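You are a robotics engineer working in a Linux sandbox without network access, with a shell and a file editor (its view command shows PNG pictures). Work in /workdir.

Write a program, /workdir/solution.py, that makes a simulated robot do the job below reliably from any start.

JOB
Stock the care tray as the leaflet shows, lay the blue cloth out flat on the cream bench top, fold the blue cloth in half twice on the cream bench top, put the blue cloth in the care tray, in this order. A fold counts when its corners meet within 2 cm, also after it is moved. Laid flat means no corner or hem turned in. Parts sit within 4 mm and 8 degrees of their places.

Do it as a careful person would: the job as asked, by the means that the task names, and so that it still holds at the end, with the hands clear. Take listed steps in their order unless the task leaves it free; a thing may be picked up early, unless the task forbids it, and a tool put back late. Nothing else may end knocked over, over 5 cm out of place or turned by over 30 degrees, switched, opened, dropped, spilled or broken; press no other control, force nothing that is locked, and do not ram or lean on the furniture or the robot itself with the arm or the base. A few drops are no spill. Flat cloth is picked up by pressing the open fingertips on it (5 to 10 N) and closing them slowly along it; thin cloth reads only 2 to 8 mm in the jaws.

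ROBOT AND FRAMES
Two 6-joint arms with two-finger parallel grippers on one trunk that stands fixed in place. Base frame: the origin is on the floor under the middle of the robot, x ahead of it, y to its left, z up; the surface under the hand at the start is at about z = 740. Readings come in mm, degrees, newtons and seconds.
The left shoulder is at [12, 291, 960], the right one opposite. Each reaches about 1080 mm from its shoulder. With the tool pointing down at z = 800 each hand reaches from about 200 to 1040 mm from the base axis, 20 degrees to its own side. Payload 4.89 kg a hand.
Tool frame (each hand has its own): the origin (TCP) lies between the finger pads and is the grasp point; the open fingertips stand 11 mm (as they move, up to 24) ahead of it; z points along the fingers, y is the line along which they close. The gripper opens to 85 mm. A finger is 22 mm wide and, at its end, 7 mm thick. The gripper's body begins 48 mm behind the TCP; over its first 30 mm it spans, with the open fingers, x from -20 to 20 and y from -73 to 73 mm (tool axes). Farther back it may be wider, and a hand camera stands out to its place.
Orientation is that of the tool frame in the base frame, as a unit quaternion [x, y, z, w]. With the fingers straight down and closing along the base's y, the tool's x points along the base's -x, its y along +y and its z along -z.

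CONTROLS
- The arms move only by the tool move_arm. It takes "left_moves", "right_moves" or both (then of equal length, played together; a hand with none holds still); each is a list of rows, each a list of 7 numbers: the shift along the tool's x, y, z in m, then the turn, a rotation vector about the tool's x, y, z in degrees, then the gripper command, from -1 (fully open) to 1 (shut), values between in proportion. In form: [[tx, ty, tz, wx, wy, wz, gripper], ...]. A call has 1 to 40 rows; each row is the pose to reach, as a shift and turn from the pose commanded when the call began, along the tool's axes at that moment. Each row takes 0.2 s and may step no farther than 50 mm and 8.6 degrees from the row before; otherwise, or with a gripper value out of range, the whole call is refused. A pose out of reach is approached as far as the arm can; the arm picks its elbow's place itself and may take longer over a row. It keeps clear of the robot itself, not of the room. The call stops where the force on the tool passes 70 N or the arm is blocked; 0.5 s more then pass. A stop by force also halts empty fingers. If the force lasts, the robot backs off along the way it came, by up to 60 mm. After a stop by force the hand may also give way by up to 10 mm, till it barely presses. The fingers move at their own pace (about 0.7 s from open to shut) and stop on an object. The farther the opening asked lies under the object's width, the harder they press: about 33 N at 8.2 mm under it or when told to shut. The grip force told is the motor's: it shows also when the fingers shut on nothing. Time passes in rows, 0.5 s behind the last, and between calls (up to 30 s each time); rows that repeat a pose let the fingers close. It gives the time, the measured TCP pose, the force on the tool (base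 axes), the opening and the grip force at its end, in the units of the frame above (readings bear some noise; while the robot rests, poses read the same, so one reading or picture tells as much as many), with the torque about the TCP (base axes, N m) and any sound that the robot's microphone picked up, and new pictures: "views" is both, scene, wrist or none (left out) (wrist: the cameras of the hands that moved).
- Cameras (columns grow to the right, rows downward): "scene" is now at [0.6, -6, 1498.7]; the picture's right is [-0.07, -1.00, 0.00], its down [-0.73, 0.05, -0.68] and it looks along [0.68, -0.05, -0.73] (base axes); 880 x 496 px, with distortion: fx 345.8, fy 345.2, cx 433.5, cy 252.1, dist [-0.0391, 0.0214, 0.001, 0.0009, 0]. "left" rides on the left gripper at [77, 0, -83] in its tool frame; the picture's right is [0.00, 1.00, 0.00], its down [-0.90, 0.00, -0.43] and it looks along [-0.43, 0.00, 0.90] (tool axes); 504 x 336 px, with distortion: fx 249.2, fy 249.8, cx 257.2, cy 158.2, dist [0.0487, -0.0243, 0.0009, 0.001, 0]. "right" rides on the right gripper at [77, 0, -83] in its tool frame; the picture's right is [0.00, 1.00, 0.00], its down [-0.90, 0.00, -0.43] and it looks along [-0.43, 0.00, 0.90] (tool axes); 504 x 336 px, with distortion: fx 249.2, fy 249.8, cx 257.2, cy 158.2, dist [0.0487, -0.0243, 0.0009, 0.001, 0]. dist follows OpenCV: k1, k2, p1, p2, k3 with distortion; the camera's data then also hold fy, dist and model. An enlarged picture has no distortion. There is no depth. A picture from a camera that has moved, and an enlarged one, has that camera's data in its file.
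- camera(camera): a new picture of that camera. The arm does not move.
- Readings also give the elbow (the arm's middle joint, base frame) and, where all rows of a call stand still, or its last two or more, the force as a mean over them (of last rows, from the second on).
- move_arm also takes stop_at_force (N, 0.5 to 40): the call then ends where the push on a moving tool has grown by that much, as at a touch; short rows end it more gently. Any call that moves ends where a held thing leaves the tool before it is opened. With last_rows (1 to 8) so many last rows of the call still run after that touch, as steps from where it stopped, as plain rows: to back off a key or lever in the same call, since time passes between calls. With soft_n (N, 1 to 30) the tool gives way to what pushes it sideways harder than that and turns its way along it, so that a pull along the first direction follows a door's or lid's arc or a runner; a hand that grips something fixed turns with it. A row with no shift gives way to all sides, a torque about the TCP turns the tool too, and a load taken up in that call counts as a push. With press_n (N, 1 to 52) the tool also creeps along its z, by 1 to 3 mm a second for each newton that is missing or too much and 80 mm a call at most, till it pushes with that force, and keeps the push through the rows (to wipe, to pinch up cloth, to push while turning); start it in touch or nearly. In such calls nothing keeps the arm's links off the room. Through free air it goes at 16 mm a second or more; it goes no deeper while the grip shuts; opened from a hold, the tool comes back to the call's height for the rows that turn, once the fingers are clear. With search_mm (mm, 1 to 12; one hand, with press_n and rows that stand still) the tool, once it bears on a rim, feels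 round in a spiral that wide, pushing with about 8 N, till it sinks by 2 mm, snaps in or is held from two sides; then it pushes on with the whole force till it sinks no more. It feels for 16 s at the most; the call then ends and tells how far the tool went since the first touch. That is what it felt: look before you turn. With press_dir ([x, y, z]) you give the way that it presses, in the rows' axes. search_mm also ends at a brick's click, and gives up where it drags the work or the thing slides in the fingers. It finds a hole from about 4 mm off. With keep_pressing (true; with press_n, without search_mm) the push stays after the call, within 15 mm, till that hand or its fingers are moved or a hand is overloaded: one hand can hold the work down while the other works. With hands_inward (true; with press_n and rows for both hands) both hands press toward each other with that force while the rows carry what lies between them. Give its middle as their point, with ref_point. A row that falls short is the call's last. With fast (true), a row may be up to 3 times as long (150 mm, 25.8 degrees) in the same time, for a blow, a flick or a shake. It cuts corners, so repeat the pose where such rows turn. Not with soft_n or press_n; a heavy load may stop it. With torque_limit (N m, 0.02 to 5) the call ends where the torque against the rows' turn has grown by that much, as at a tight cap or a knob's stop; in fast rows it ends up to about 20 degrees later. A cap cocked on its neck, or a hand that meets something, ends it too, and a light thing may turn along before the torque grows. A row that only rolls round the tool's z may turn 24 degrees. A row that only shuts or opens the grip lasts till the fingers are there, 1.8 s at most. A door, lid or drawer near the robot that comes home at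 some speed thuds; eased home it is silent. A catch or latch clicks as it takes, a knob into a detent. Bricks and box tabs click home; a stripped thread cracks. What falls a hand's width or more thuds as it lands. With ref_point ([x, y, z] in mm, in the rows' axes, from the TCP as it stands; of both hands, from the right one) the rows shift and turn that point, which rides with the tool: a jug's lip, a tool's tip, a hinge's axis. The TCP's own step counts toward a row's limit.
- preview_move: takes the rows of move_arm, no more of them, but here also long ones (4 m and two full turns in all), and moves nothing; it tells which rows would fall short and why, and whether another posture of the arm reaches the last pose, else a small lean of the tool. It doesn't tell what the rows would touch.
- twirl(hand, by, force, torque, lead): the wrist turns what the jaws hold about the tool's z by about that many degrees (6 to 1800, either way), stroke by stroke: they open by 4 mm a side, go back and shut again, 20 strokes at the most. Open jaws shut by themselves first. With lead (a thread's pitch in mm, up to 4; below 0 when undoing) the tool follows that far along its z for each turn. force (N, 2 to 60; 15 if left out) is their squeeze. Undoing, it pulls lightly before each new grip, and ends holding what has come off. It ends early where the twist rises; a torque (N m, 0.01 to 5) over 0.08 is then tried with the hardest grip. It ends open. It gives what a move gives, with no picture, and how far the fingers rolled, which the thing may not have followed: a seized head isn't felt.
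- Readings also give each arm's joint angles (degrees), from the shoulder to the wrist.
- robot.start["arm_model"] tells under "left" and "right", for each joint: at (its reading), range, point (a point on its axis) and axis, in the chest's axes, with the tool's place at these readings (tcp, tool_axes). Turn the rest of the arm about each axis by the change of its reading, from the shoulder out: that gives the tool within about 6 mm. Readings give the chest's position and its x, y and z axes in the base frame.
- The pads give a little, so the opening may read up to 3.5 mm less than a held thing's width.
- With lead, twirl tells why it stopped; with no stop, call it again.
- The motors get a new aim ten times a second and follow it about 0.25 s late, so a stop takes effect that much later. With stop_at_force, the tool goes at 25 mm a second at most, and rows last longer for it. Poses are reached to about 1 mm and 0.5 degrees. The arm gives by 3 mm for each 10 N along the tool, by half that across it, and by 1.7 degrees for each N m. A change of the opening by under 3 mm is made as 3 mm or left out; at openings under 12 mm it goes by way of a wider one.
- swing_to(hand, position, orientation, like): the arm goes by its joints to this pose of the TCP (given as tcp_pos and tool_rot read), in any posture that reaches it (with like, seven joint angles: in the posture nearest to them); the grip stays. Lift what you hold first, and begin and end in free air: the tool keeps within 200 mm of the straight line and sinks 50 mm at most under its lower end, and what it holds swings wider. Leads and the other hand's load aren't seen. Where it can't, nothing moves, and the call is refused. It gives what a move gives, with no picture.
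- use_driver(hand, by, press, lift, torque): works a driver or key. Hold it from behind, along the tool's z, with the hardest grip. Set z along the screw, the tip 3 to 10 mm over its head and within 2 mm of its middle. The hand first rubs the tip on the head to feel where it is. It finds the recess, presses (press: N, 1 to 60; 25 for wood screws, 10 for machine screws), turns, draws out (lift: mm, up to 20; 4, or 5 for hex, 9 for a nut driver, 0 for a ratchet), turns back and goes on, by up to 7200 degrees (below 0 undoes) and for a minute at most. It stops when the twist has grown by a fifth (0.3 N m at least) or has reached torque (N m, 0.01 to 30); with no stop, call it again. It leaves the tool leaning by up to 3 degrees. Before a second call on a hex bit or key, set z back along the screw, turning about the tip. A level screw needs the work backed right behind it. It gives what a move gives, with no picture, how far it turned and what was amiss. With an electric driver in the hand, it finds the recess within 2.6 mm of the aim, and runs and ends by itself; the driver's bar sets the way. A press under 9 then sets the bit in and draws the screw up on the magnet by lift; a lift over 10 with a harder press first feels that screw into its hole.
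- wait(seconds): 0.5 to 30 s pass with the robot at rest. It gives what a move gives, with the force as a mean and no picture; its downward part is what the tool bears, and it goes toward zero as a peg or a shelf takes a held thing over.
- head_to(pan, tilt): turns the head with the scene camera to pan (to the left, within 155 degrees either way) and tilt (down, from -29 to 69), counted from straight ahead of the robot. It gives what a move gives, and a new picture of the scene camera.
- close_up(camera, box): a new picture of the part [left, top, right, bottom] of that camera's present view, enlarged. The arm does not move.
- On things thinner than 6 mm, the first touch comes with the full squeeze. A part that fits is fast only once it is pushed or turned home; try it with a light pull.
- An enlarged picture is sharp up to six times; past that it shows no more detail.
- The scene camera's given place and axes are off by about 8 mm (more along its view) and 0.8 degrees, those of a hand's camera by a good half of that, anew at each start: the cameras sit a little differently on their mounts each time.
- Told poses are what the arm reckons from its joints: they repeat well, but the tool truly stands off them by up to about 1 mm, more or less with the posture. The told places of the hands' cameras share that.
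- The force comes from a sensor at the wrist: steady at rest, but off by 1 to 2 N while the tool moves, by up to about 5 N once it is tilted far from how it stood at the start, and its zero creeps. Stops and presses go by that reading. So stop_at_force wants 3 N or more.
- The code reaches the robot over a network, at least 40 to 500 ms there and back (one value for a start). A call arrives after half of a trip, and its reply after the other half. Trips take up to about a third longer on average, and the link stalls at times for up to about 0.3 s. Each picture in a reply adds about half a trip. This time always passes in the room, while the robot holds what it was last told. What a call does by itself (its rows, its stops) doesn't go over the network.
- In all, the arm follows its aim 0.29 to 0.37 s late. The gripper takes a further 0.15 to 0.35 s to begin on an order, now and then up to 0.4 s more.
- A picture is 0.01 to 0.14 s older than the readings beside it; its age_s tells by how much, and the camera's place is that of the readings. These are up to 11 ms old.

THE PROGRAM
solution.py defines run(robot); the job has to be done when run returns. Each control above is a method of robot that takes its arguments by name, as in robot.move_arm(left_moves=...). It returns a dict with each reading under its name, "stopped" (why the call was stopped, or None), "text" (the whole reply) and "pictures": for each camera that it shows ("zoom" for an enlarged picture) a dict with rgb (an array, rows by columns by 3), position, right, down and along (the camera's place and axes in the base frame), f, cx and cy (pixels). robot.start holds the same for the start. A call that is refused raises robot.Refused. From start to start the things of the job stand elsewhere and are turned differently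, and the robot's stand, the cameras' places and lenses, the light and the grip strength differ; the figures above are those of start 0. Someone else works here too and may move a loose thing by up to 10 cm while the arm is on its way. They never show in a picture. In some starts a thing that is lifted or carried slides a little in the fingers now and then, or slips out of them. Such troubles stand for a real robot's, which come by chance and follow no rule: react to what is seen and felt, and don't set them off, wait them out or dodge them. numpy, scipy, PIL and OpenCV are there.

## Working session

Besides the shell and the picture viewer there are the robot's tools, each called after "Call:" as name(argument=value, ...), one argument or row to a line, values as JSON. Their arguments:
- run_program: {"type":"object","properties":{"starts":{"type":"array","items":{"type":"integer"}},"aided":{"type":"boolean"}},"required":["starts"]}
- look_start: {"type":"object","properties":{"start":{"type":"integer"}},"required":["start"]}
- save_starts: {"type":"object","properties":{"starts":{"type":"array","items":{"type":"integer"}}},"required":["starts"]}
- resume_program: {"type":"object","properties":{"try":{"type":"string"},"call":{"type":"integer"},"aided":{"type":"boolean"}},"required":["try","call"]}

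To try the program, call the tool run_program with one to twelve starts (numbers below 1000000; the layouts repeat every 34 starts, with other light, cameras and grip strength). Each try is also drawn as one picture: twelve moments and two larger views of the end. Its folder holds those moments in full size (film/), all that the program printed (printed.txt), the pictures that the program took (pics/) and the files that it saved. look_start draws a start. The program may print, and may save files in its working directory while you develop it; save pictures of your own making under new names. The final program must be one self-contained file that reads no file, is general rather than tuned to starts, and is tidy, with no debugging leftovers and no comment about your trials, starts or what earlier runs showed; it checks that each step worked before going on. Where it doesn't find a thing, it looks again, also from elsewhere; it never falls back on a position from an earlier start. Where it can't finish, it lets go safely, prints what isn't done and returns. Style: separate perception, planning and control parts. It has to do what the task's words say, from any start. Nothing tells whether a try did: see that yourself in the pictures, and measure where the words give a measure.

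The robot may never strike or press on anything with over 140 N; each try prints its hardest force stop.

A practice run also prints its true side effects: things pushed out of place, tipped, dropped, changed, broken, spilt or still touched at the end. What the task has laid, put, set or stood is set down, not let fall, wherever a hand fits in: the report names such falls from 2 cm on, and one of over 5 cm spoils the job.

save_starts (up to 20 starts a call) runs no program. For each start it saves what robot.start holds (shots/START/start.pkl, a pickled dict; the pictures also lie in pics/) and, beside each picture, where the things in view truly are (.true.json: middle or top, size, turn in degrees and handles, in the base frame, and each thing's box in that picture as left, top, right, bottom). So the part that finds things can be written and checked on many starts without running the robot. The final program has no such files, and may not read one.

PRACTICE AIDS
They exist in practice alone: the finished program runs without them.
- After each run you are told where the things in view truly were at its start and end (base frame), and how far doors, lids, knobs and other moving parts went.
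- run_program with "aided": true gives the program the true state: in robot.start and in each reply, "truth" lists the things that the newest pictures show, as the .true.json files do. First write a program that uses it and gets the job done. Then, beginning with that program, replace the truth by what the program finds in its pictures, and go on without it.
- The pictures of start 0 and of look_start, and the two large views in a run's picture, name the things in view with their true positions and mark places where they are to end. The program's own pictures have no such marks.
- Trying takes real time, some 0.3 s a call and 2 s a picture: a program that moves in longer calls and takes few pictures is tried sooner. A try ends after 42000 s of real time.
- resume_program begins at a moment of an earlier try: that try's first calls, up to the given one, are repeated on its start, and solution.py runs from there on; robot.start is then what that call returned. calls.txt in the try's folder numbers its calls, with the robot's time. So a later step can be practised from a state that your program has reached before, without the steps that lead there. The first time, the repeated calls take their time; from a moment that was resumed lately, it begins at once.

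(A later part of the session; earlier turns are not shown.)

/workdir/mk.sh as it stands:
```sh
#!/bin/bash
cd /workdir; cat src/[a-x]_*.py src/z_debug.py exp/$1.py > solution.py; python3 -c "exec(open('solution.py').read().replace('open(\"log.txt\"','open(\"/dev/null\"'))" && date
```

Call:
run_program(
  starts=[30,31],
)

```text
start 30: the program ran to its end; ended at 795 s after 444 calls; force stops 0; side effects: none; picture: runs/071_start30/film.png
truly, at the start (base frame, mm): care tray middle [624.0, -238.0, 760.0], turned -90.0 degrees; worktop oil bottle middle [542.0, -503.0, 793.0], turned 25.0 degrees; wood soap bottle middle [891.0, -323.0, 789.0], turned -55.0 degrees; beeswax jar middle [835.0, -494.0, 766.0], turned 117.0 degrees; touch-up stick middle [870.0, -175.0, 775.0], turned 151.0 degrees; touch-up pen middle [829.0, -209.0, 776.0], turned -69.0 degrees; blue cloth middle [683.0, 48.0, 758.0], its own corners [[638.0, 159.0, 741.0], [642.0, 65.0, 751.0], [795.0, -35.0, 741.0], [617.0, 35.0, 741.0]], 25% lying open; cream bench top top [880.0, -100.0, 740.0], turned -90.0 degrees; care tray top [623.0, -192.0, 746.0], turned -90.0 degrees
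truly, at the end (base frame, mm): care tray middle [624.0, -238.0, 760.0], turned -90.0 degrees; worktop oil bottle middle [702.0, -343.0, 799.0], turned -90.0 degrees; wood soap bottle middle [651.0, -344.0, 795.0], turned -87.0 degrees; beeswax jar middle [594.0, -344.0, 772.0], turned -92.0 degrees; touch-up stick middle [538.0, -319.0, 781.0], turned 107.0 degrees; touch-up pen middle [538.0, -370.0, 782.0], turned -38.0 degrees; blue cloth middle [614.0, -191.0, 750.0], its own corners [[548.0, -263.0, 747.0], [550.0, -264.0, 748.0], [553.0, -270.0, 748.0], [554.0, -264.0, 750.0]], 26% lying open; cream bench top top [880.0, -100.0, 740.0], turned -90.0 degrees; care tray top [623.0, -192.0, 746.0], turned -90.0 degrees
Done: the tray is stocked, and the cloth lies folded in it.

start 31: the program ran to its end; ended at 794 s after 479 calls; force stops 0; side effects: none; picture: runs/071_start31/film.png
truly, at the start (base frame, mm): care tray middle [691.0, -191.0, 760.0], turned -85.0 degrees; worktop oil bottle middle [662.0, -422.0, 793.0], turned 115.0 degrees; wood soap bottle middle [878.0, -443.0, 789.0], turned -126.0 degrees; beeswax jar middle [776.0, -506.0, 766.0], turned -89.0 degrees; touch-up stick middle [908.0, -235.0, 775.0], turned -120.0 degrees; touch-up pen middle [985.0, -131.0, 776.0], turned -68.0 degrees; blue cloth middle [808.0, 96.0, 760.0], its own corners [[779.0, 212.0, 742.0], [766.0, 109.0, 741.0], [907.0, 1.0, 741.0], [755.0, 105.0, 787.0]], 20% lying open; cream bench top top [930.0, -50.0, 740.0], turned -90.0 degrees; care tray top [686.0, -146.0, 746.0], turned -85.0 degrees
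truly, at the end (base frame, mm): care tray middle [691.0, -191.0, 760.0], turned -85.0 degrees; worktop oil bottle middle [778.0, -289.0, 799.0], turned -84.0 degrees; wood soap bottle middle [725.0, -294.0, 795.0], turned -86.0 degrees; beeswax jar middle [669.0, -298.0, 772.0], turned -85.0 degrees; touch-up stick middle [611.0, -277.0, 781.0], turned -140.0 degrees; touch-up pen middle [616.0, -330.0, 782.0], turned -30.0 degrees; blue cloth middle [684.0, -140.0, 749.0], its own corners [[625.0, -218.0, 750.0], [624.0, -206.0, 757.0], [627.0, -215.0, 761.0], [625.0, -214.0, 750.0]], 26% lying open; cream bench top top [930.0, -50.0, 740.0], turned -90.0 degrees; care tray top [686.0, -146.0, 746.0], turned -85.0 degrees
Done: the tray is stocked, and the cloth lies folded in it.
```

View /workdir/runs/071_start31/film.png

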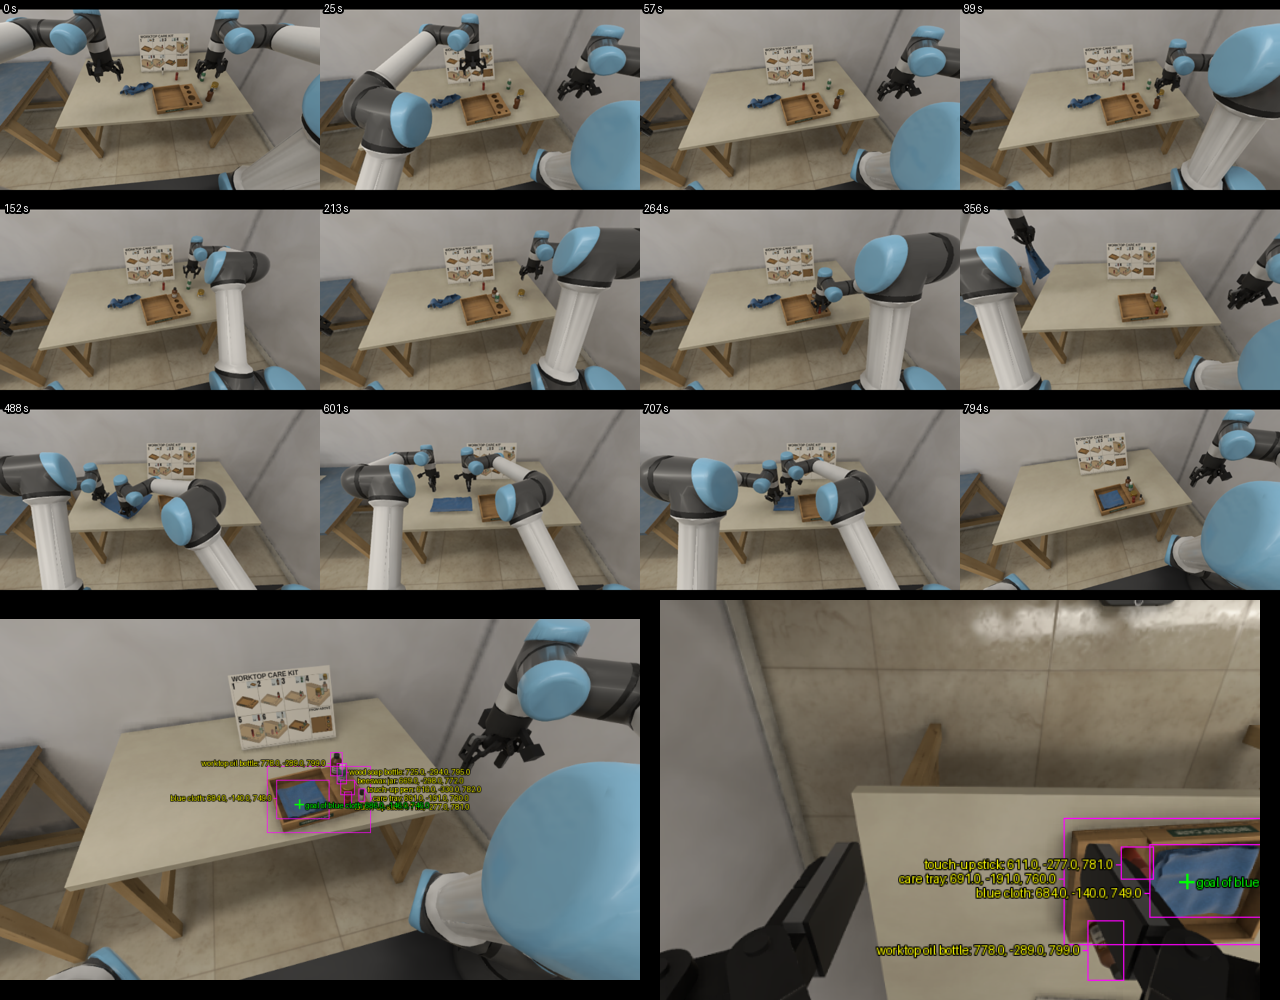

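```bash
cd /workdir && wc -l src/* && cat src/r_run.py && cat src/q_cloth.py
```

```text
   104 src/a_geometry.py
   149 src/b_things.py
   125 src/c_view.py
   230 src/d_room.py
   207 src/e_items.py
   199 src/f_cloth.py
   227 src/g_arms.py
   140 src/h_grasps.py
   312 src/i_cloth_plans.py
   205 src/j_fold_plans.py
   124 src/m_control.py
   496 src/p_stock.py
   446 src/q_cloth.py
    34 src/r_run.py
    98 src/z_debug.py
  3096 total


def let_go_of_all(stocking, folding):
    """Sets down whatever the hands hold and takes them out of the way."""
    control = stocking.control
    for hand in HANDS:
        if control.loads[hand]:
            stocking.put_down(hand)
        elif folding.holding([hand]):
            folding.lower(hand)
            folding.release([hand])
    control.rest()


def run(robot):
    world = World()
    control = Control(robot, world)
    survey = Survey(control)
    stocking, folding = Stocking(control, survey), Folding(control, survey)
    try:
        survey.first_look()
        stocking.run()
        save_cal(robot, control, survey); note("STOCKED")
        folding.run()
        note("DONE")
        print("Done: the tray is stocked, and the cloth lies folded in it.")
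    except Exception as trouble:
        note(traceback.format_exc())
        undone = [f"put the {kind.name} in its hole" for kind in world.empty_holes()] + list(Folding.STEPS[folding.steps_done:])
        print(f"Stopped: {trouble}. Not done: {'; '.join(undone)}.")
    try:
        let_go_of_all(stocking, folding)
    except robot.Refused as refusal:
        print(f"The hands could not be taken clear: {refusal}")


def part(stations, first, last):
    return {hand: poses[first:last] for hand, poses in stations.items()}


class ClothHandling:
    """Looks at the cloth, pinches it and lays it down."""

    def __init__(self, control, survey):
        self.control, self.survey, self.world, self.arms = control, survey, control.world, control.arms
        self.near = None

    def find(self):
        """Finds the cloth anywhere on the bench, from the head."""
        control, world = self.control, self.world
        control.rest()
        for aside in (0, 350, -350):
            view = control.turn_head(world.bench.point(250, aside))
            points = spot_cloth(view, self.survey.reference(view), world.bench)
            if points is not None:
                return at(points.mean(0), BENCH_Z)
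        raise Trouble("the blue cloth was not found")

    def look(self, distance=480, height=2.0):
        """The cloth's whole outline, from a hand's camera."""
        control, views = self.control, []
        for attempt in range(5):
            if self.near is None:
                self.near, views = self.find(), []
            hand = self.survey.overlook(self.near, distance + 20 * attempt, sights=(-18, -28, -5))
            if hand:
                box = [self.near + (x, y, 0) for x in (-0.45 * distance, 0.45 * distance) for y in (-0.45 * distance, 0.45 * distance)]
                whole = control.look(hand)
                views = [control.enlarge(whole, box), whole] + views
                outline = see_cloth(views, [self.survey.reference(view) for view in views], self.near, self.world.bench,
                                    BENCH_Z + height)
                if outline.whole:
                    self.near = at(outline.centre, BENCH_Z)
                    show(outline, views)
                    self.survey.watch_tray(whole)
                    self.world.bench = refine_bench(whole, self.world.bench, self.survey.reference(whole), self.near)
                    return outline
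            self.near = at(outline.centre, BENCH_Z) if hand and outline.area > 4000 else None
        raise Trouble("the blue cloth could not be seen whole")

    def hover(self, poses, opening, height=50):
        """Brings the hands over their poses; a hand without one goes to rest."""
        control = self.control
        control.rest([hand for hand in HANDS if hand not in poses])
        goals = {hand: Pose(pose.p + UP * height, pose.R) for hand, pose in poses.items()}
        for aside in (0, 90, 180):
            for hand in sorted(goals, key=lambda hand: norm(control.pose(hand).p - goals[hand].p)):
                back = unit(at(self.arms[hand].base - goals[hand].p)) + UP * 0.3
                control.travel(hand, Pose(goals[hand].p + aside * back, goals[hand].R), opening)
            stations = {hand: [control.pose(hand), goals[hand]] for hand in goals}
            if (max(norm(first.p - last.p) for first, last in stations.values()) < 1.1 * aside + 5
                    and clear_way(self.arms, self.world, stations)):
                return not (aside and control.move({hand: [goal] for hand, goal in goals.items()}))
        return False

    def unmoved(self, outline):
        """Whether the hands' cameras see the flat cloth where it was."""
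        views = [self.control.look(hand) for hand in HANDS]
        return outline.agrees(views, [self.survey.reference(view) for view in views])

    def pinch(self, poses, opening, force=6, thickness=2.0):
        """Presses the open fingertips on the cloth and closes them. True if all hands have some of it."""
        control = self.control
        control.move({hand: [Pose(pose.p + UP * thickness, pose.R)] for hand, pose in poses.items()}, 18)
        control.play({hand: [control.pose(hand)] * 4 for hand in poses}, dict.fromkeys(poses, [opening] * 3 + [0.0]),
                     press_n=force)
        control.play({hand: [Pose(control.pose(hand).p + UP * 4, control.pose(hand).R)] * 3 for hand in poses})
        note("pinched", [(hand, control.opening(hand), control.state[hand + "_grip_force"], lean_of(poses[hand])) for hand in poses])
        return self.holding(poses)

    def holding(self, hands):
        return all(self.control.asked[hand] < 1 < self.control.opening(hand) + 0.1 for hand in hands)

    def release(self, hands, opening=36.0, force=None):
        """Opens the fingers and lifts them; pressing while they open smooths out what they have gathered."""
        control = self.control
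        if force:
            control.play({hand: [control.pose(hand)] * 3 for hand in hands}, dict.fromkeys(hands, (0.0, 0.0, opening)),
                         press_n=force)
        else:
            control.grip(hands, opening)
        control.lift(hands, 60, 20)

    def follow(self, stations, pace=30.0):
        """Carries the cloth through the stations. False if a hand has lost it or was stopped."""
        stopped = self.control.move(stations, pace)
        if stopped or not self.holding(stations): note("LOST", [self.control.opening(hand) for hand in stations])
        return not stopped and self.holding(stations)

    def shift(self, outline, stations):
        """Pins all layers of the cloth under the fingertips and slides it. False if it was left as it lay."""
        control = self.control
        if not (self.hover({hand: poses[0] for hand, poses in stations.items()}, 0.0) and self.unmoved(outline)):
            return False
        control.move({hand: [Pose(poses[0].p + UP * 6, poses[0].R)] for hand, poses in stations.items()}, 18)
        legs = {hand: list(zip(poses, poses[1:])) for hand, poses in stations.items()}
        longest = max(apart(first.p, last.p) for first, last in itertools.chain(*legs.values()))
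        count, paths = min(34 // len(legs["left"]), 2 + int(longest / 7)), {}
        for hand, poses in stations.items():
            path = [poses[0]] * 4 + [pose for leg in legs[hand] for pose in self.arms[hand].between(*leg, count)] + [poses[-1]] * 2
            paths[hand] = [Pose(pose.p + UP * 6, pose.R) for pose in path]
        control.play(paths, press_n=14)
        note("SHIFT", [(lean_of(p[0]), lean_of(p[-1]), control.pose(h).p - p[-1].p) for h, p in stations.items()])
        control.lift(HANDS, 50, 25)
        return True


class Spreading(ClothHandling):
    """Lays the cloth out flat."""

    def __init__(self, control, survey):
        super().__init__(control, survey)
        self.site = self.lines = self.planned_for = None
        self.marks, self.missed, self.random = [], [], np.random.default_rng(0)

    def choose_site(self):
        if self.planned_for is not self.world.tray:
            self.site, self.planned_for = plan_site(self.arms, self.world), self.world.tray
            if self.site is None:
                raise Trouble("there is no room to spread the cloth")
            self.lines = trail_lines(self.arms, self.world, self.site)
            note("site", self.site.centre, self.site.yaw)

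    def lay_flat(self, rounds=20):
        """Returns the outline of the flat cloth."""
        self.world.heap, areas, scrapes = None, [], 0
        for _ in range(rounds):
            outline = self.smooth(self.look())
            if outline.is_open() and outline.is_flat(2.5):
                note("FLAT")
                return outline
            scrapes = scrapes + 1 if scrapes < 2 and outline.is_open() and self.scrape(outline) else 0
            if scrapes:
                continue
            self.choose_site()
            areas = areas + [outline.area] if len(self.marks) == 2 else []
            stuck = len(areas) >= 3 and areas[-1] < min(1.05 * max(areas[:-2]), 0.75 * CLOTH_SIDE ** 2)
            choices = choose_tips(outline, self.marks, self.missed, stuck, self.random)
            if not any(self.spread(outline, choice) if len(choice) == 2 else self.trail(*choice[0]) for choice in choices):
                raise Trouble("the cloth is out of reach")
        raise Trouble("the cloth is not laid out flat")

    def smooth(self, outline):
        """Draws the corners of an open cloth outward till it is flat. Returns its outline."""
        done = []
        while len(done) < 4 and outline.is_open():
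            corners = outline.corners()
            if outline.is_flat() and not any(unsmoothed(corners, done)):
                break
            held = np.mean([mark.point for mark in self.marks], 0) if self.marks and not done else None
            plans = ((side, plan_smoothing(self.arms, self.world, outline, side, pull))
                     for side in smoothing_order(corners, held, done) for pull in (12, 4, 0))
            side, stations = next((plan for plan in plans if plan[1]), (0, None))
            if not stations:
                break
            done.append(bearing(corners[(side + 1) % 4] - corners[side]) - 90)
            note("SMOOTH", done[-1], own() is not None and [int(np.argmin(np.linalg.norm(own() - p[0].p, axis=1))) for p in stations.values()], apart(*[p.p for p in stations["left"][1:]]))
            if self.hover({hand: poses[0] for hand, poses in stations.items()}, 0.0) and self.unmoved(outline):
                self.slide(stations)
            outline = self.look()
        return outline

    def slide(self, stations):
        """Slides the fingertips to their second station under a light push, skims on to their third, and pats there."""
        control = self.control
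        control.move({hand: [Pose(poses[0].p + UP * 3, poses[0].R)] for hand, poses in stations.items()}, 18)
        shifts = {hand: poses[1].p - poses[0].p for hand, poses in stations.items()}
        shares = np.r_[0, 0, np.linspace(0, 1, 2 + int(max(map(norm, shifts.values())) / 5)), 1]
        control.play({hand: [Pose(control.pose(hand).p + share * shift, control.pose(hand).R) for share in shares]
                      for hand, shift in shifts.items()}, press_n=3)
        control.move({hand: [Pose(control.pose(hand).p + pose.p - poses[1].p + UP * 4.5, pose.R) for pose in poses[1:]]
                      for hand, poses in stations.items()}, 8)
        control.play({hand: [control.pose(hand)] * 3 for hand in stations}, press_n=6)
        control.lift(stations, 50, 25)

    def scrape(self, outline):
        """Lets a corner that is tucked under hang over the front edge and draws it back, which turns it out.

        False if there is no such corner or no way to."""
        arms, world, corners = self.arms, self.world, outline.corners()
        ear, index = max((outline.bluntness(corner), index) for index, corner in enumerate(corners))
        lanes = plan_lanes(arms, world, outline.centre, CLOTH_SIDE, CLOTH_SIDE, plan_fold) if ear >= SMALLEST_EAR else []
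        shifts = [plan_shift(arms, world, np.roll(corners, -first, 0), lane) for first in (index, index - 1) for lane in lanes[:1]]
        note("SCRAPE", ear, lanes, [bool(s) for s in shifts])
        if not any(shifts):
            return False
        self.marks = []
        if self.shift(outline, min(filter(None, shifts), key=lambda shift: shift[0])[1]):
            self.near, overhang = world.bench.point(HALF, lanes[0]), 1.4 * max(ear, 20) + 18
            outline = self.look()
            corners = np.array([outline.whole_corner(corner) for corner in corners_from(outline, world.bench.yaw + 180)])
            pull = abs(world.bench.local(corners[:2])[:, 0]).max() < 45 and plan_pull(arms, world, corners, overhang)
            if pull and self.shift(outline, pull[1]):
                outline = self.look()
                draw = plan_draw_back(arms, world, corners_from(outline, world.bench.yaw + 180), overhang + 25)
                if draw:
                    self.shift(outline, draw[1])
        return True

    def take(self, stations, opening):
        """Pinches the cloth at the first stations. If that fails, notes where, and lets go."""
        control = self.control
        firsts = {hand: poses[0] for hand, poses in stations.items()}
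        if self.hover(firsts, opening) and self.pinch(firsts, opening):
            self.missed, self.marks = [], []
            return True
        self.missed += [poses[0].p for hand, poses in stations.items() if not self.holding([hand])]
        shut = [hand for hand in stations if control.asked[hand] < 1]
        if shut:
            self.release(shut, opening)
        return False

    def trail(self, tip, belief):
        """Takes the cloth by a tip and trails it out on the bench. False if there is no way to."""
        stations = plan_trail(self.arms, self.world, self.lines, bite(self.world, tip, 20))
        note("TRAIL", tip.point, tip.angle, belief, stations and list(stations))
        if stations and self.take(stations, TRAIL.opening):
            self.trail_along(stations, belief)
        return bool(stations)

    def trail_along(self, stations, belief):
        (hand, poses), = stations.items()
        laid = self.follow({hand: poses[1:-3]}) and self.follow({hand: poses[-3:]}, 25)
        if not laid and self.holding([hand]):
            self.lower(hand)
        self.release([hand])
        self.marks = [Mark(at(poses[-1].p, BENCH_Z), belief)] if laid else []
        self.near = at(poses[-1].p + poses[-3].p, 2 * BENCH_Z) / 2 if laid else None

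    def lower(self, hand):
        now = self.control.pose(hand)
        self.control.move({hand: [Pose(at(now.p, min(now.p[2], BENCH_Z + 50)), now.R)]}, 25, stop_at_force=15)

    def recover(self):
        """After a carry has gone wrong: one hand lets go, and the other trails out what it still holds."""
        control = self.control
        keeper = max(HANDS, key=lambda hand: self.holding([hand]))
        control.grip([OTHER[keeper]], PINCH_OPENING)
        control.lift([OTHER[keeper]], 60)
        control.rest([OTHER[keeper]])
        self.choose_site()
        stations = self.holding([keeper]) and plan_trail_on(self.arms, self.world, self.lines, keeper, control.pose(keeper))
        note("RECOVER", keeper, bool(stations))
        if stations:
            self.trail_along(stations, 0.5)
        else:
            if self.holding([keeper]):
                self.lower(keeper)
            self.release([keeper])
            self.near, self.marks = None, []

    def spread(self, outline, choice):
        """Takes the cloth by two tips, draws it taut and lays it on the site. False if there is no way to."""
        tips = [tip for tip, _ in choice]
        stations = plan_spread(self.arms, self.world, self.site, outline, tips)
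        note("SPREAD", [(tip.point[:2], tip.angle, belief) for tip, belief in choice], apart(tips[0].point, tips[1].point), bool(stations))
        if stations and self.take(stations, SPREAD.opening):
            down = (self.follow({hand: poses[1:-3] for hand, poses in stations.items()})
                    and self.stretch({hand: poses[-4:] for hand, poses in stations.items()}))
            if down and self.follow({hand: poses[1:] for hand, poses in down.items()}, 25):
                self.release(HANDS, 48.0, 5)
                self.near = self.site.centre
                for hand, poses in stations.items():
                    belief = min(choice, key=lambda each: apart(each[0].point, poses[0].p))[1]
                    self.marks.append(Mark(at(down[hand][-1].p, BENCH_Z), belief))
            else:
                self.recover()
        return bool(stations)

    def stretch(self, stations):
        """Parts the hands till the cloth pulls on them. Returns the stations for that span, or None if it is lost."""
        control = self.control
        slack = control.force("right") - control.force("left")
        for _ in range(15):
            wider = self.widened(stations, 6)
            if not wider:
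                break
            control.move({hand: poses[:1] * 2 for hand, poses in wider.items()})
            tension = (control.force("right") - control.force("left") - slack) @ self.site.axes[1] / 2
            if not self.holding(HANDS):
                return None
            if tension < 1.5:
                stations = wider
            if tension > 0.6:
                break
        note("   tension", _, apart(stations["left"][-1].p, stations["right"][-1].p), tension if wider else None, control.opening("left"), control.opening("right"))
        return stations

    def widened(self, stations, extra):
        """The stations with the hands farther apart, by moving the hand that has more room. None if neither has."""
        options = []
        for hand, side in (("left", 1), ("right", -1)):
            poses = [Pose(pose.p + side * extra * self.site.axes[1], pose.R) for pose in stations[hand]]
            room = min(min(self.arms[hand].slack(pose) for pose in poses), free_margin(self.world, at(poses[-1].p, BENCH_Z)) - 20)
            options.append((room, dict(stations, **{hand: poses})))
        room, wider = max(options, key=lambda option: option[0])
        return wider if room > 2 else None


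class Folding(Spreading):
    """Folds the flat cloth twice and lays it in the tray."""
    STEPS = ("lay the cloth out flat", "fold it in half", "fold it in half again", "put it in the tray")

    def __init__(self, control, survey):
        super().__init__(control, survey)
        self.steps_done, self.turned = 0, 0.0

    def run(self, attempts=5):
        for attempt in range(attempts):
            try:
                return self.go_through()
            except Botched as botch:
                if attempt == attempts - 1:
                    raise
                note("BOTCHED", botch)
                print(f"Beginning again with the cloth: {botch}.")

    def go_through(self):
        self.steps_done, self.marks = 0, []
        outline, ahead = self.lay_flat(), self.world.bench.yaw
        self.steps_done = 1
        outline = self.fold(outline, [ahead + 150, ahead + 210], 480)
        self.check(outline.is_oblong(HALF, CLOTH_SIDE), "the corners of the first fold do not meet")
        outline = self.fold(outline, [ahead + 90, ahead - 90], 400)
        self.check(outline.is_oblong(HALF, HALF), "the corners of the second fold do not meet")
        outline = self.stow(outline, ahead + self.turned)
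        self.check(outline.is_oblong(HALF, HALF) and self.world.tray.holds(outline.points), "it does not lie folded in the tray")

    def check(self, good, fault):
        if not good:
            raise Botched(fault)
        self.steps_done += 1

    def bring_to_edge(self, outline, sides, planner, distance):
        """Slides the cloth till a side that faces one of the bearings overhangs.

        Returns its outline, and its corners as if none of them drooped."""
        arms, world, lanes = self.arms, self.world, None
        for _ in range(5):
            choices = [corners_from(outline, side) for side in sides]
            insets = world.bench.local(choices[0][:2])[:, 0]
            if lanes and abs(insets - 12).max() < 20:
                pulled = choices[0] - np.outer(insets[[0, 1, 1, 0]] + OVERHANG, world.bench.axes[0])
                pull = planner(arms, world, pulled) and plan_pull(arms, world, choices[0])
                if pull and self.shift(outline, pull[1]):
                    outline = self.look(distance)
                    return outline, np.vstack([pulled[:2], corners_from(outline, sides[0])[2:]])
                lanes = lanes[1:] + lanes[:1]
            lanes = lanes or plan_lanes(arms, world, outline.centre, *side_lengths(choices[0])[:2], planner)
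            shifts = [(plan_shift(arms, world, corners, lanes[0]), side) for corners, side in zip(choices, sides)] if lanes else []
            if not any(shift for shift, _ in shifts):
                raise Botched("the cloth cannot be slid to the bench's edge")
            (_, stations), side = min((each for each in shifts if each[0]), key=lambda each: each[0][0])
            if self.shift(outline, stations):
                sides, self.turned = [world.bench.yaw + 180], self.turned + wrap(world.bench.yaw + 180 - side)
                self.near = world.bench.point(apart(*choices[0][1:3]) / 2, lanes[0])
            outline = self.look(distance)
            report("shifted", world.bench, outline)
        raise Botched("the cloth does not stay at the bench's edge")

    def take_hem(self, outline, sides, planner, distance):
        """Brings a side of the cloth to the edge and clasps it. Returns the planner's plan and the cloth's corners."""
        self.turned, self.world.shunned = 0.0, []
        for _ in range(4):
            outline, corners = self.bring_to_edge(outline, sides, planner, distance)
            plan = planner(self.arms, self.world, corners)
            if plan and self.clasp(outline, plan):
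                return plan, corners
            outline, sides = self.look(distance), [self.world.bench.yaw + 180]
        raise Botched("the hands do not get hold of the hem")

    def clasp(self, outline, plan):
        """Takes the overhanging hem between the fingers. Unless both hands have it, they back out again."""
        control = self.control
        note("CLASP", plan.cost, self.world.bench.local(corners_from(outline, self.world.bench.yaw + 180))[:, :2].round(), "true", bl())
        if not (self.hover({hand: poses[0] for hand, poses in plan.coming.items()}, CLOSING[0], 0) and self.unmoved(outline)):
            return False
        stopped = control.move(part(plan.coming, 1, 2), 30) or control.move(part(plan.coming, 2, None), 9)
        if not stopped:
            note("scooped", ["%.0f/%.0f" % (math.degrees(math.asin(q[0].R[:, 2] @ self.world.bench.axes[1])), math.degrees(math.acos(abs(q[0].R[2, 1])))) for q in plan.going.values()])
            control.play({hand: poses + poses[-1:] for hand, poses in plan.closing.items()},
                         dict.fromkeys(HANDS, np.r_[CLOSING[1:], 0, 0]))
            note("clasped", [(control.opening(h), norm(control.force(h))) for h in HANDS], bl(True))
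            if self.holding(HANDS):
                return True
        self.world.shunned += [plan.going[hand][0] for hand in HANDS if not self.holding([hand])]
        if not stopped:
            control.play({hand: poses[::-1] for hand, poses in plan.closing.items()}, dict.fromkeys(HANDS, CLOSING[::-1]))
        control.move({hand: poses[1::-1] for hand, poses in plan.coming.items()}, 12)
        return False

    def carry(self, stations, pace):
        if not self.follow(stations, pace):
            self.recover()
            raise Botched("it has slipped from the fingers")

    def let_go(self, plan):
        self.control.move(part(plan.leaving, 0, 1), 2.1, dict.fromkeys(HANDS, PARTING))
        self.control.move(part(plan.leaving, 1, None), 8)

    def fold(self, outline, sides, distance):
        """Folds the cloth in half, from a side that faces one of the bearings. Returns its outline."""
        control = self.control
        plan, corners = self.take_hem(outline, sides, plan_fold, distance)
        self.carry(part(plan.going, 1, -2), 22)
        for hand, corner, side in (("left", corners[3], 1), ("right", corners[2], -1)):
            view = control.look(hand)
            drift = corner_drift(view, self.survey.reference(view), corner, self.world.bench.yaw + 45 * side)
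            note("PIC", _N[0], "drift", drift, bl())
            for poses in (plan.going, plan.leaving):
                poses[hand] = [Pose(pose.p + drift, pose.R) for pose in poses[hand]]
        self.follow(part(plan.going, -2, None), 14)
        note("down", bl(True))
        self.let_go(plan)
        self.near = np.average(corners, 0, (1, 1, 3, 3))
        outline = self.look(0.8 * distance)
        report("fold", self.world.bench, outline); note("at", bl())
        return outline

    def stow(self, outline, side):
        """Lays the folded cloth in the compartment, held by the side that faces a bearing. Returns its outline."""
        world = self.world
        plan, _ = self.take_hem(outline, [side], plan_stowing, 300)
        self.carry(part(plan.going, 1, -len(DESCENT)), 22)
        planned_for = world.tray
        self.survey.glance_at_tray()
        if world.tray is not planned_for:
            for hand, poses in itertools.product(HANDS, (plan.going, plan.leaving)):
                poses[hand] = moved_with(poses[hand][-1 - len(DESCENT):], planned_for, world.tray)
            if not clear_way(self.arms, world, {hand: plan.going[hand] + plan.leaving[hand] for hand in HANDS}):
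                self.recover()
                raise Botched("the tray has been moved")
        self.carry(part(plan.going, -1 - len(DESCENT), -2), 14)
        self.follow(part(plan.going, -2, None), 10)
        hung()
        self.let_go(plan)
        self.near = at(world.tray.compartment(), BENCH_Z)
        outline = self.look(330, 10)
        report("stow", self.world.bench, outline)
        return outline
```

```bash
cd /workdir && ./mk.sh w1 && cat src/z_debug.py exp/w1.py
```

```text
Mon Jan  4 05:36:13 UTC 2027


import traceback, pickle, time
_LOG = open("log.txt", "w")
_C = []
def _fmt(a):
    if isinstance(a, (float, np.floating)): return "%.2f" % a if abs(a) < 10 else "%.1f" % a
    if isinstance(a, np.ndarray): return np.array2string(a, precision=1, suppress_small=True, separator=",", max_line_width=300).replace(" ", "").replace("\n", "")
    if isinstance(a, (tuple, list)): return "(" + " ".join(_fmt(x) for x in a) + ")"
    return str(a)
def note(*a):
    print("%5.0f" % (_C[0].state["clock"] if _C else 0), "#%d" % _N[0], *map(_fmt, a), file=_LOG, flush=True)
_N = [0]
_call = Control.call
def _logged(self, control, **k):
    if not _C: _C.append(self)
    r = _call(self, control, **k); _N[0] += 1
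    if r.get("stopped"): note("   STOP", r["stopped"][:150])
    if "sound" in r.get("text", "") or "thud" in r.get("text", ""): note("   SOUND", [l for l in r["text"].split("\n") if "sound" in l or "thud" in l])
    return r
Control.call = _logged
_play = Control.play
def _played(self, paths, openings=None, **o):
    r = _play(self, paths, openings, **o)
    if r == "fell short": note("   SHORT", {h: _fmt(self.pose(h).p - p[-1].p) for h, p in paths.items()}, [l for l in self.state["text"].split("\n") if not l.startswith(("left_", "right_", "chest", "head", "clock"))])
    return r
Control.play = _played
_travel = Control.travel
def _travelled(self, hand, goal, *a, **k):
    r = _travel(self, hand, goal, *a, **k)
    if r == "no clear way": note("   NOWAY", hand, self.pose(hand).p, goal.p)
    return r
Control.travel = _travelled
def truth(name):
    for t in _C[0].state.get("truth") or []:
        if t["name"] == name and "centre" in t: return t
_S = [0]
def cloth_truth():
    t = truth("blue cloth")
    if not t: return None
    return t
def show(outline, views):
    _S[0] += 1
    plan = Plan.around(outline.centre, 240, BENCH_Z + 2, 1.0)
    im = np.full(plan.points.shape, np.nan)
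    for v in views: im = np.where(np.isnan(im), v.colours(plan.points), im)
    im = np.ascontiguousarray((np.nan_to_num(im) * 1.3).clip(0, 255)[::-1, ::-1, ::-1].astype(np.uint8))
    px = lambda p: (int(479 - plan.cell(p)[1]), int(479 - plan.cell(p)[0]))
    for t in outline.tips:
        cv2.line(im, px(t.point), px(t.point + heading(t.inward) * 16), (0, 255, 255), 1)
        cv2.putText(im, "%d/%d" % (t.angle, t.squareness * 10), px(t.point - heading(t.inward) * 12), 0, 0.5, (0, 0, 0), 1)
    t = cloth_truth(); txt = "%d #%d" % (_S[0], _N[0])
    if t:
        for i, c in enumerate(t["own_corners"]): cv2.circle(im, px(c), 4, (0, 0, 255), 2 if c[2] < 747 else 1)
        txt += " " + str(t.get("lies_open", ""))
        note("TRUE", t.get("lies_open"), np.array(t["own_corners"]))
    if outline.area > 0.78 * 290 ** 2:
        C = outline.corners()
        note("FACT", outline.area / 290 ** 2, t and t["lies_open"], "sides", np.array(side_lengths(C)).round(), "skew", apart(*C[::2]) - apart(*C[1::2]), "blunt", np.array([outline.bluntness(c) for c in C]).round())
    cv2.putText(im, txt, (4, 26), 0, 0.9, (0, 0, 200), 2)
    cv2.imwrite("cl_%02d.png" % _S[0], im)
    pickle.dump((outline, t), open("cl_%02d.pkl" % _S[0], "wb")) if False else np.save("cl_%02d.npy" % _S[0], outline.points)
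def hang(): pass
def own():
    t = truth("blue cloth"); return np.array(t["own_corners"], float) if t else None
def drawn(before, firsts):
    if before is None: return
    _C[0].look("left"); now = own()
    if now is None: return
    f = Placed((firsts["left"].p + firsts["right"].p) / 2, bearing(firsts["left"].p - firsts["right"].p) - 90)
    note("drawn", f.local(before)[:, :2].round(), "du", (f.local(now) - f.local(before))[:, 0].round())
def hung():
    c = _C[0]
    if c.state.get("truth") is None: return
    m = (c.pose("left").p + c.pose("right").p) / 2; c.look_closely("scene", m - UP * 70, 170)
    if own() is not None: note("PIC", _N[0], "hang", Placed(m, bearing(c.pose("left").p - m) - 90).local(own()).round())
def report(tag, frame, outline):
    C = own(); Q, miss = outline.quadrangle(); K = outline.corners(); k = int(np.argmax([(Q[i] + Q[(i + 1) % 4]) @ frame.axes[0] for i in range(4)]))
    sil = ("sil", np.roll(side_lengths(Q), -k).round(), np.roll(side_lengths(K), -k).round(), miss.max(), outline.area / 290 ** 2)
    if C is None: return note("GAP", tag, *sil)
    L = frame.local(C); D = np.linalg.norm(C[:, None] - C[None], axis=2)
    pairs = sorted((D[i, j], i, j) for i in range(4) for j in range(i))
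    if pairs[2][0] > 100:
        out = []
        for d, i, j in sorted(pairs[:2], key=lambda p: -L[p[1], 1]):
            lo, hi = sorted((i, j), key=lambda k: C[k, 2]); out.append((round(d), (L[hi] - L[lo]).round()))
        note("GAP", tag, out, *sil)
    else:
        o = np.argsort(C[:, 2], kind="stable"); note("GAP", tag, round(D.max()), o, (L[o] - L[o[0]])[1:].round(), *sil)
    pickle.dump((tag, frame.centre, frame.yaw, outline.points, C), open("gap_%02d.pkl" % _S[0], "wb"))
def save_cal(robot, control, survey):
    w, st = control.world, robot.start
    pickle.dump((control.mounts, survey.references, [(t.centre, t.yaw) for t in (w.bench, w.tray, w.leaflet)],
                 {"arm_model": st["arm_model"], "chest position": st["chest position"], "pictures": {"scene": {"position": st["pictures"]["scene"]["position"]}}}, True), open("cal.pkl", "wb"))
def bl(fresh=False):
    if _C[0].state.get("truth") is None: return None
    if fresh: _C[0].look("left")
    o = own(); return None if o is None else _C[0].world.bench.local(o).round()
```

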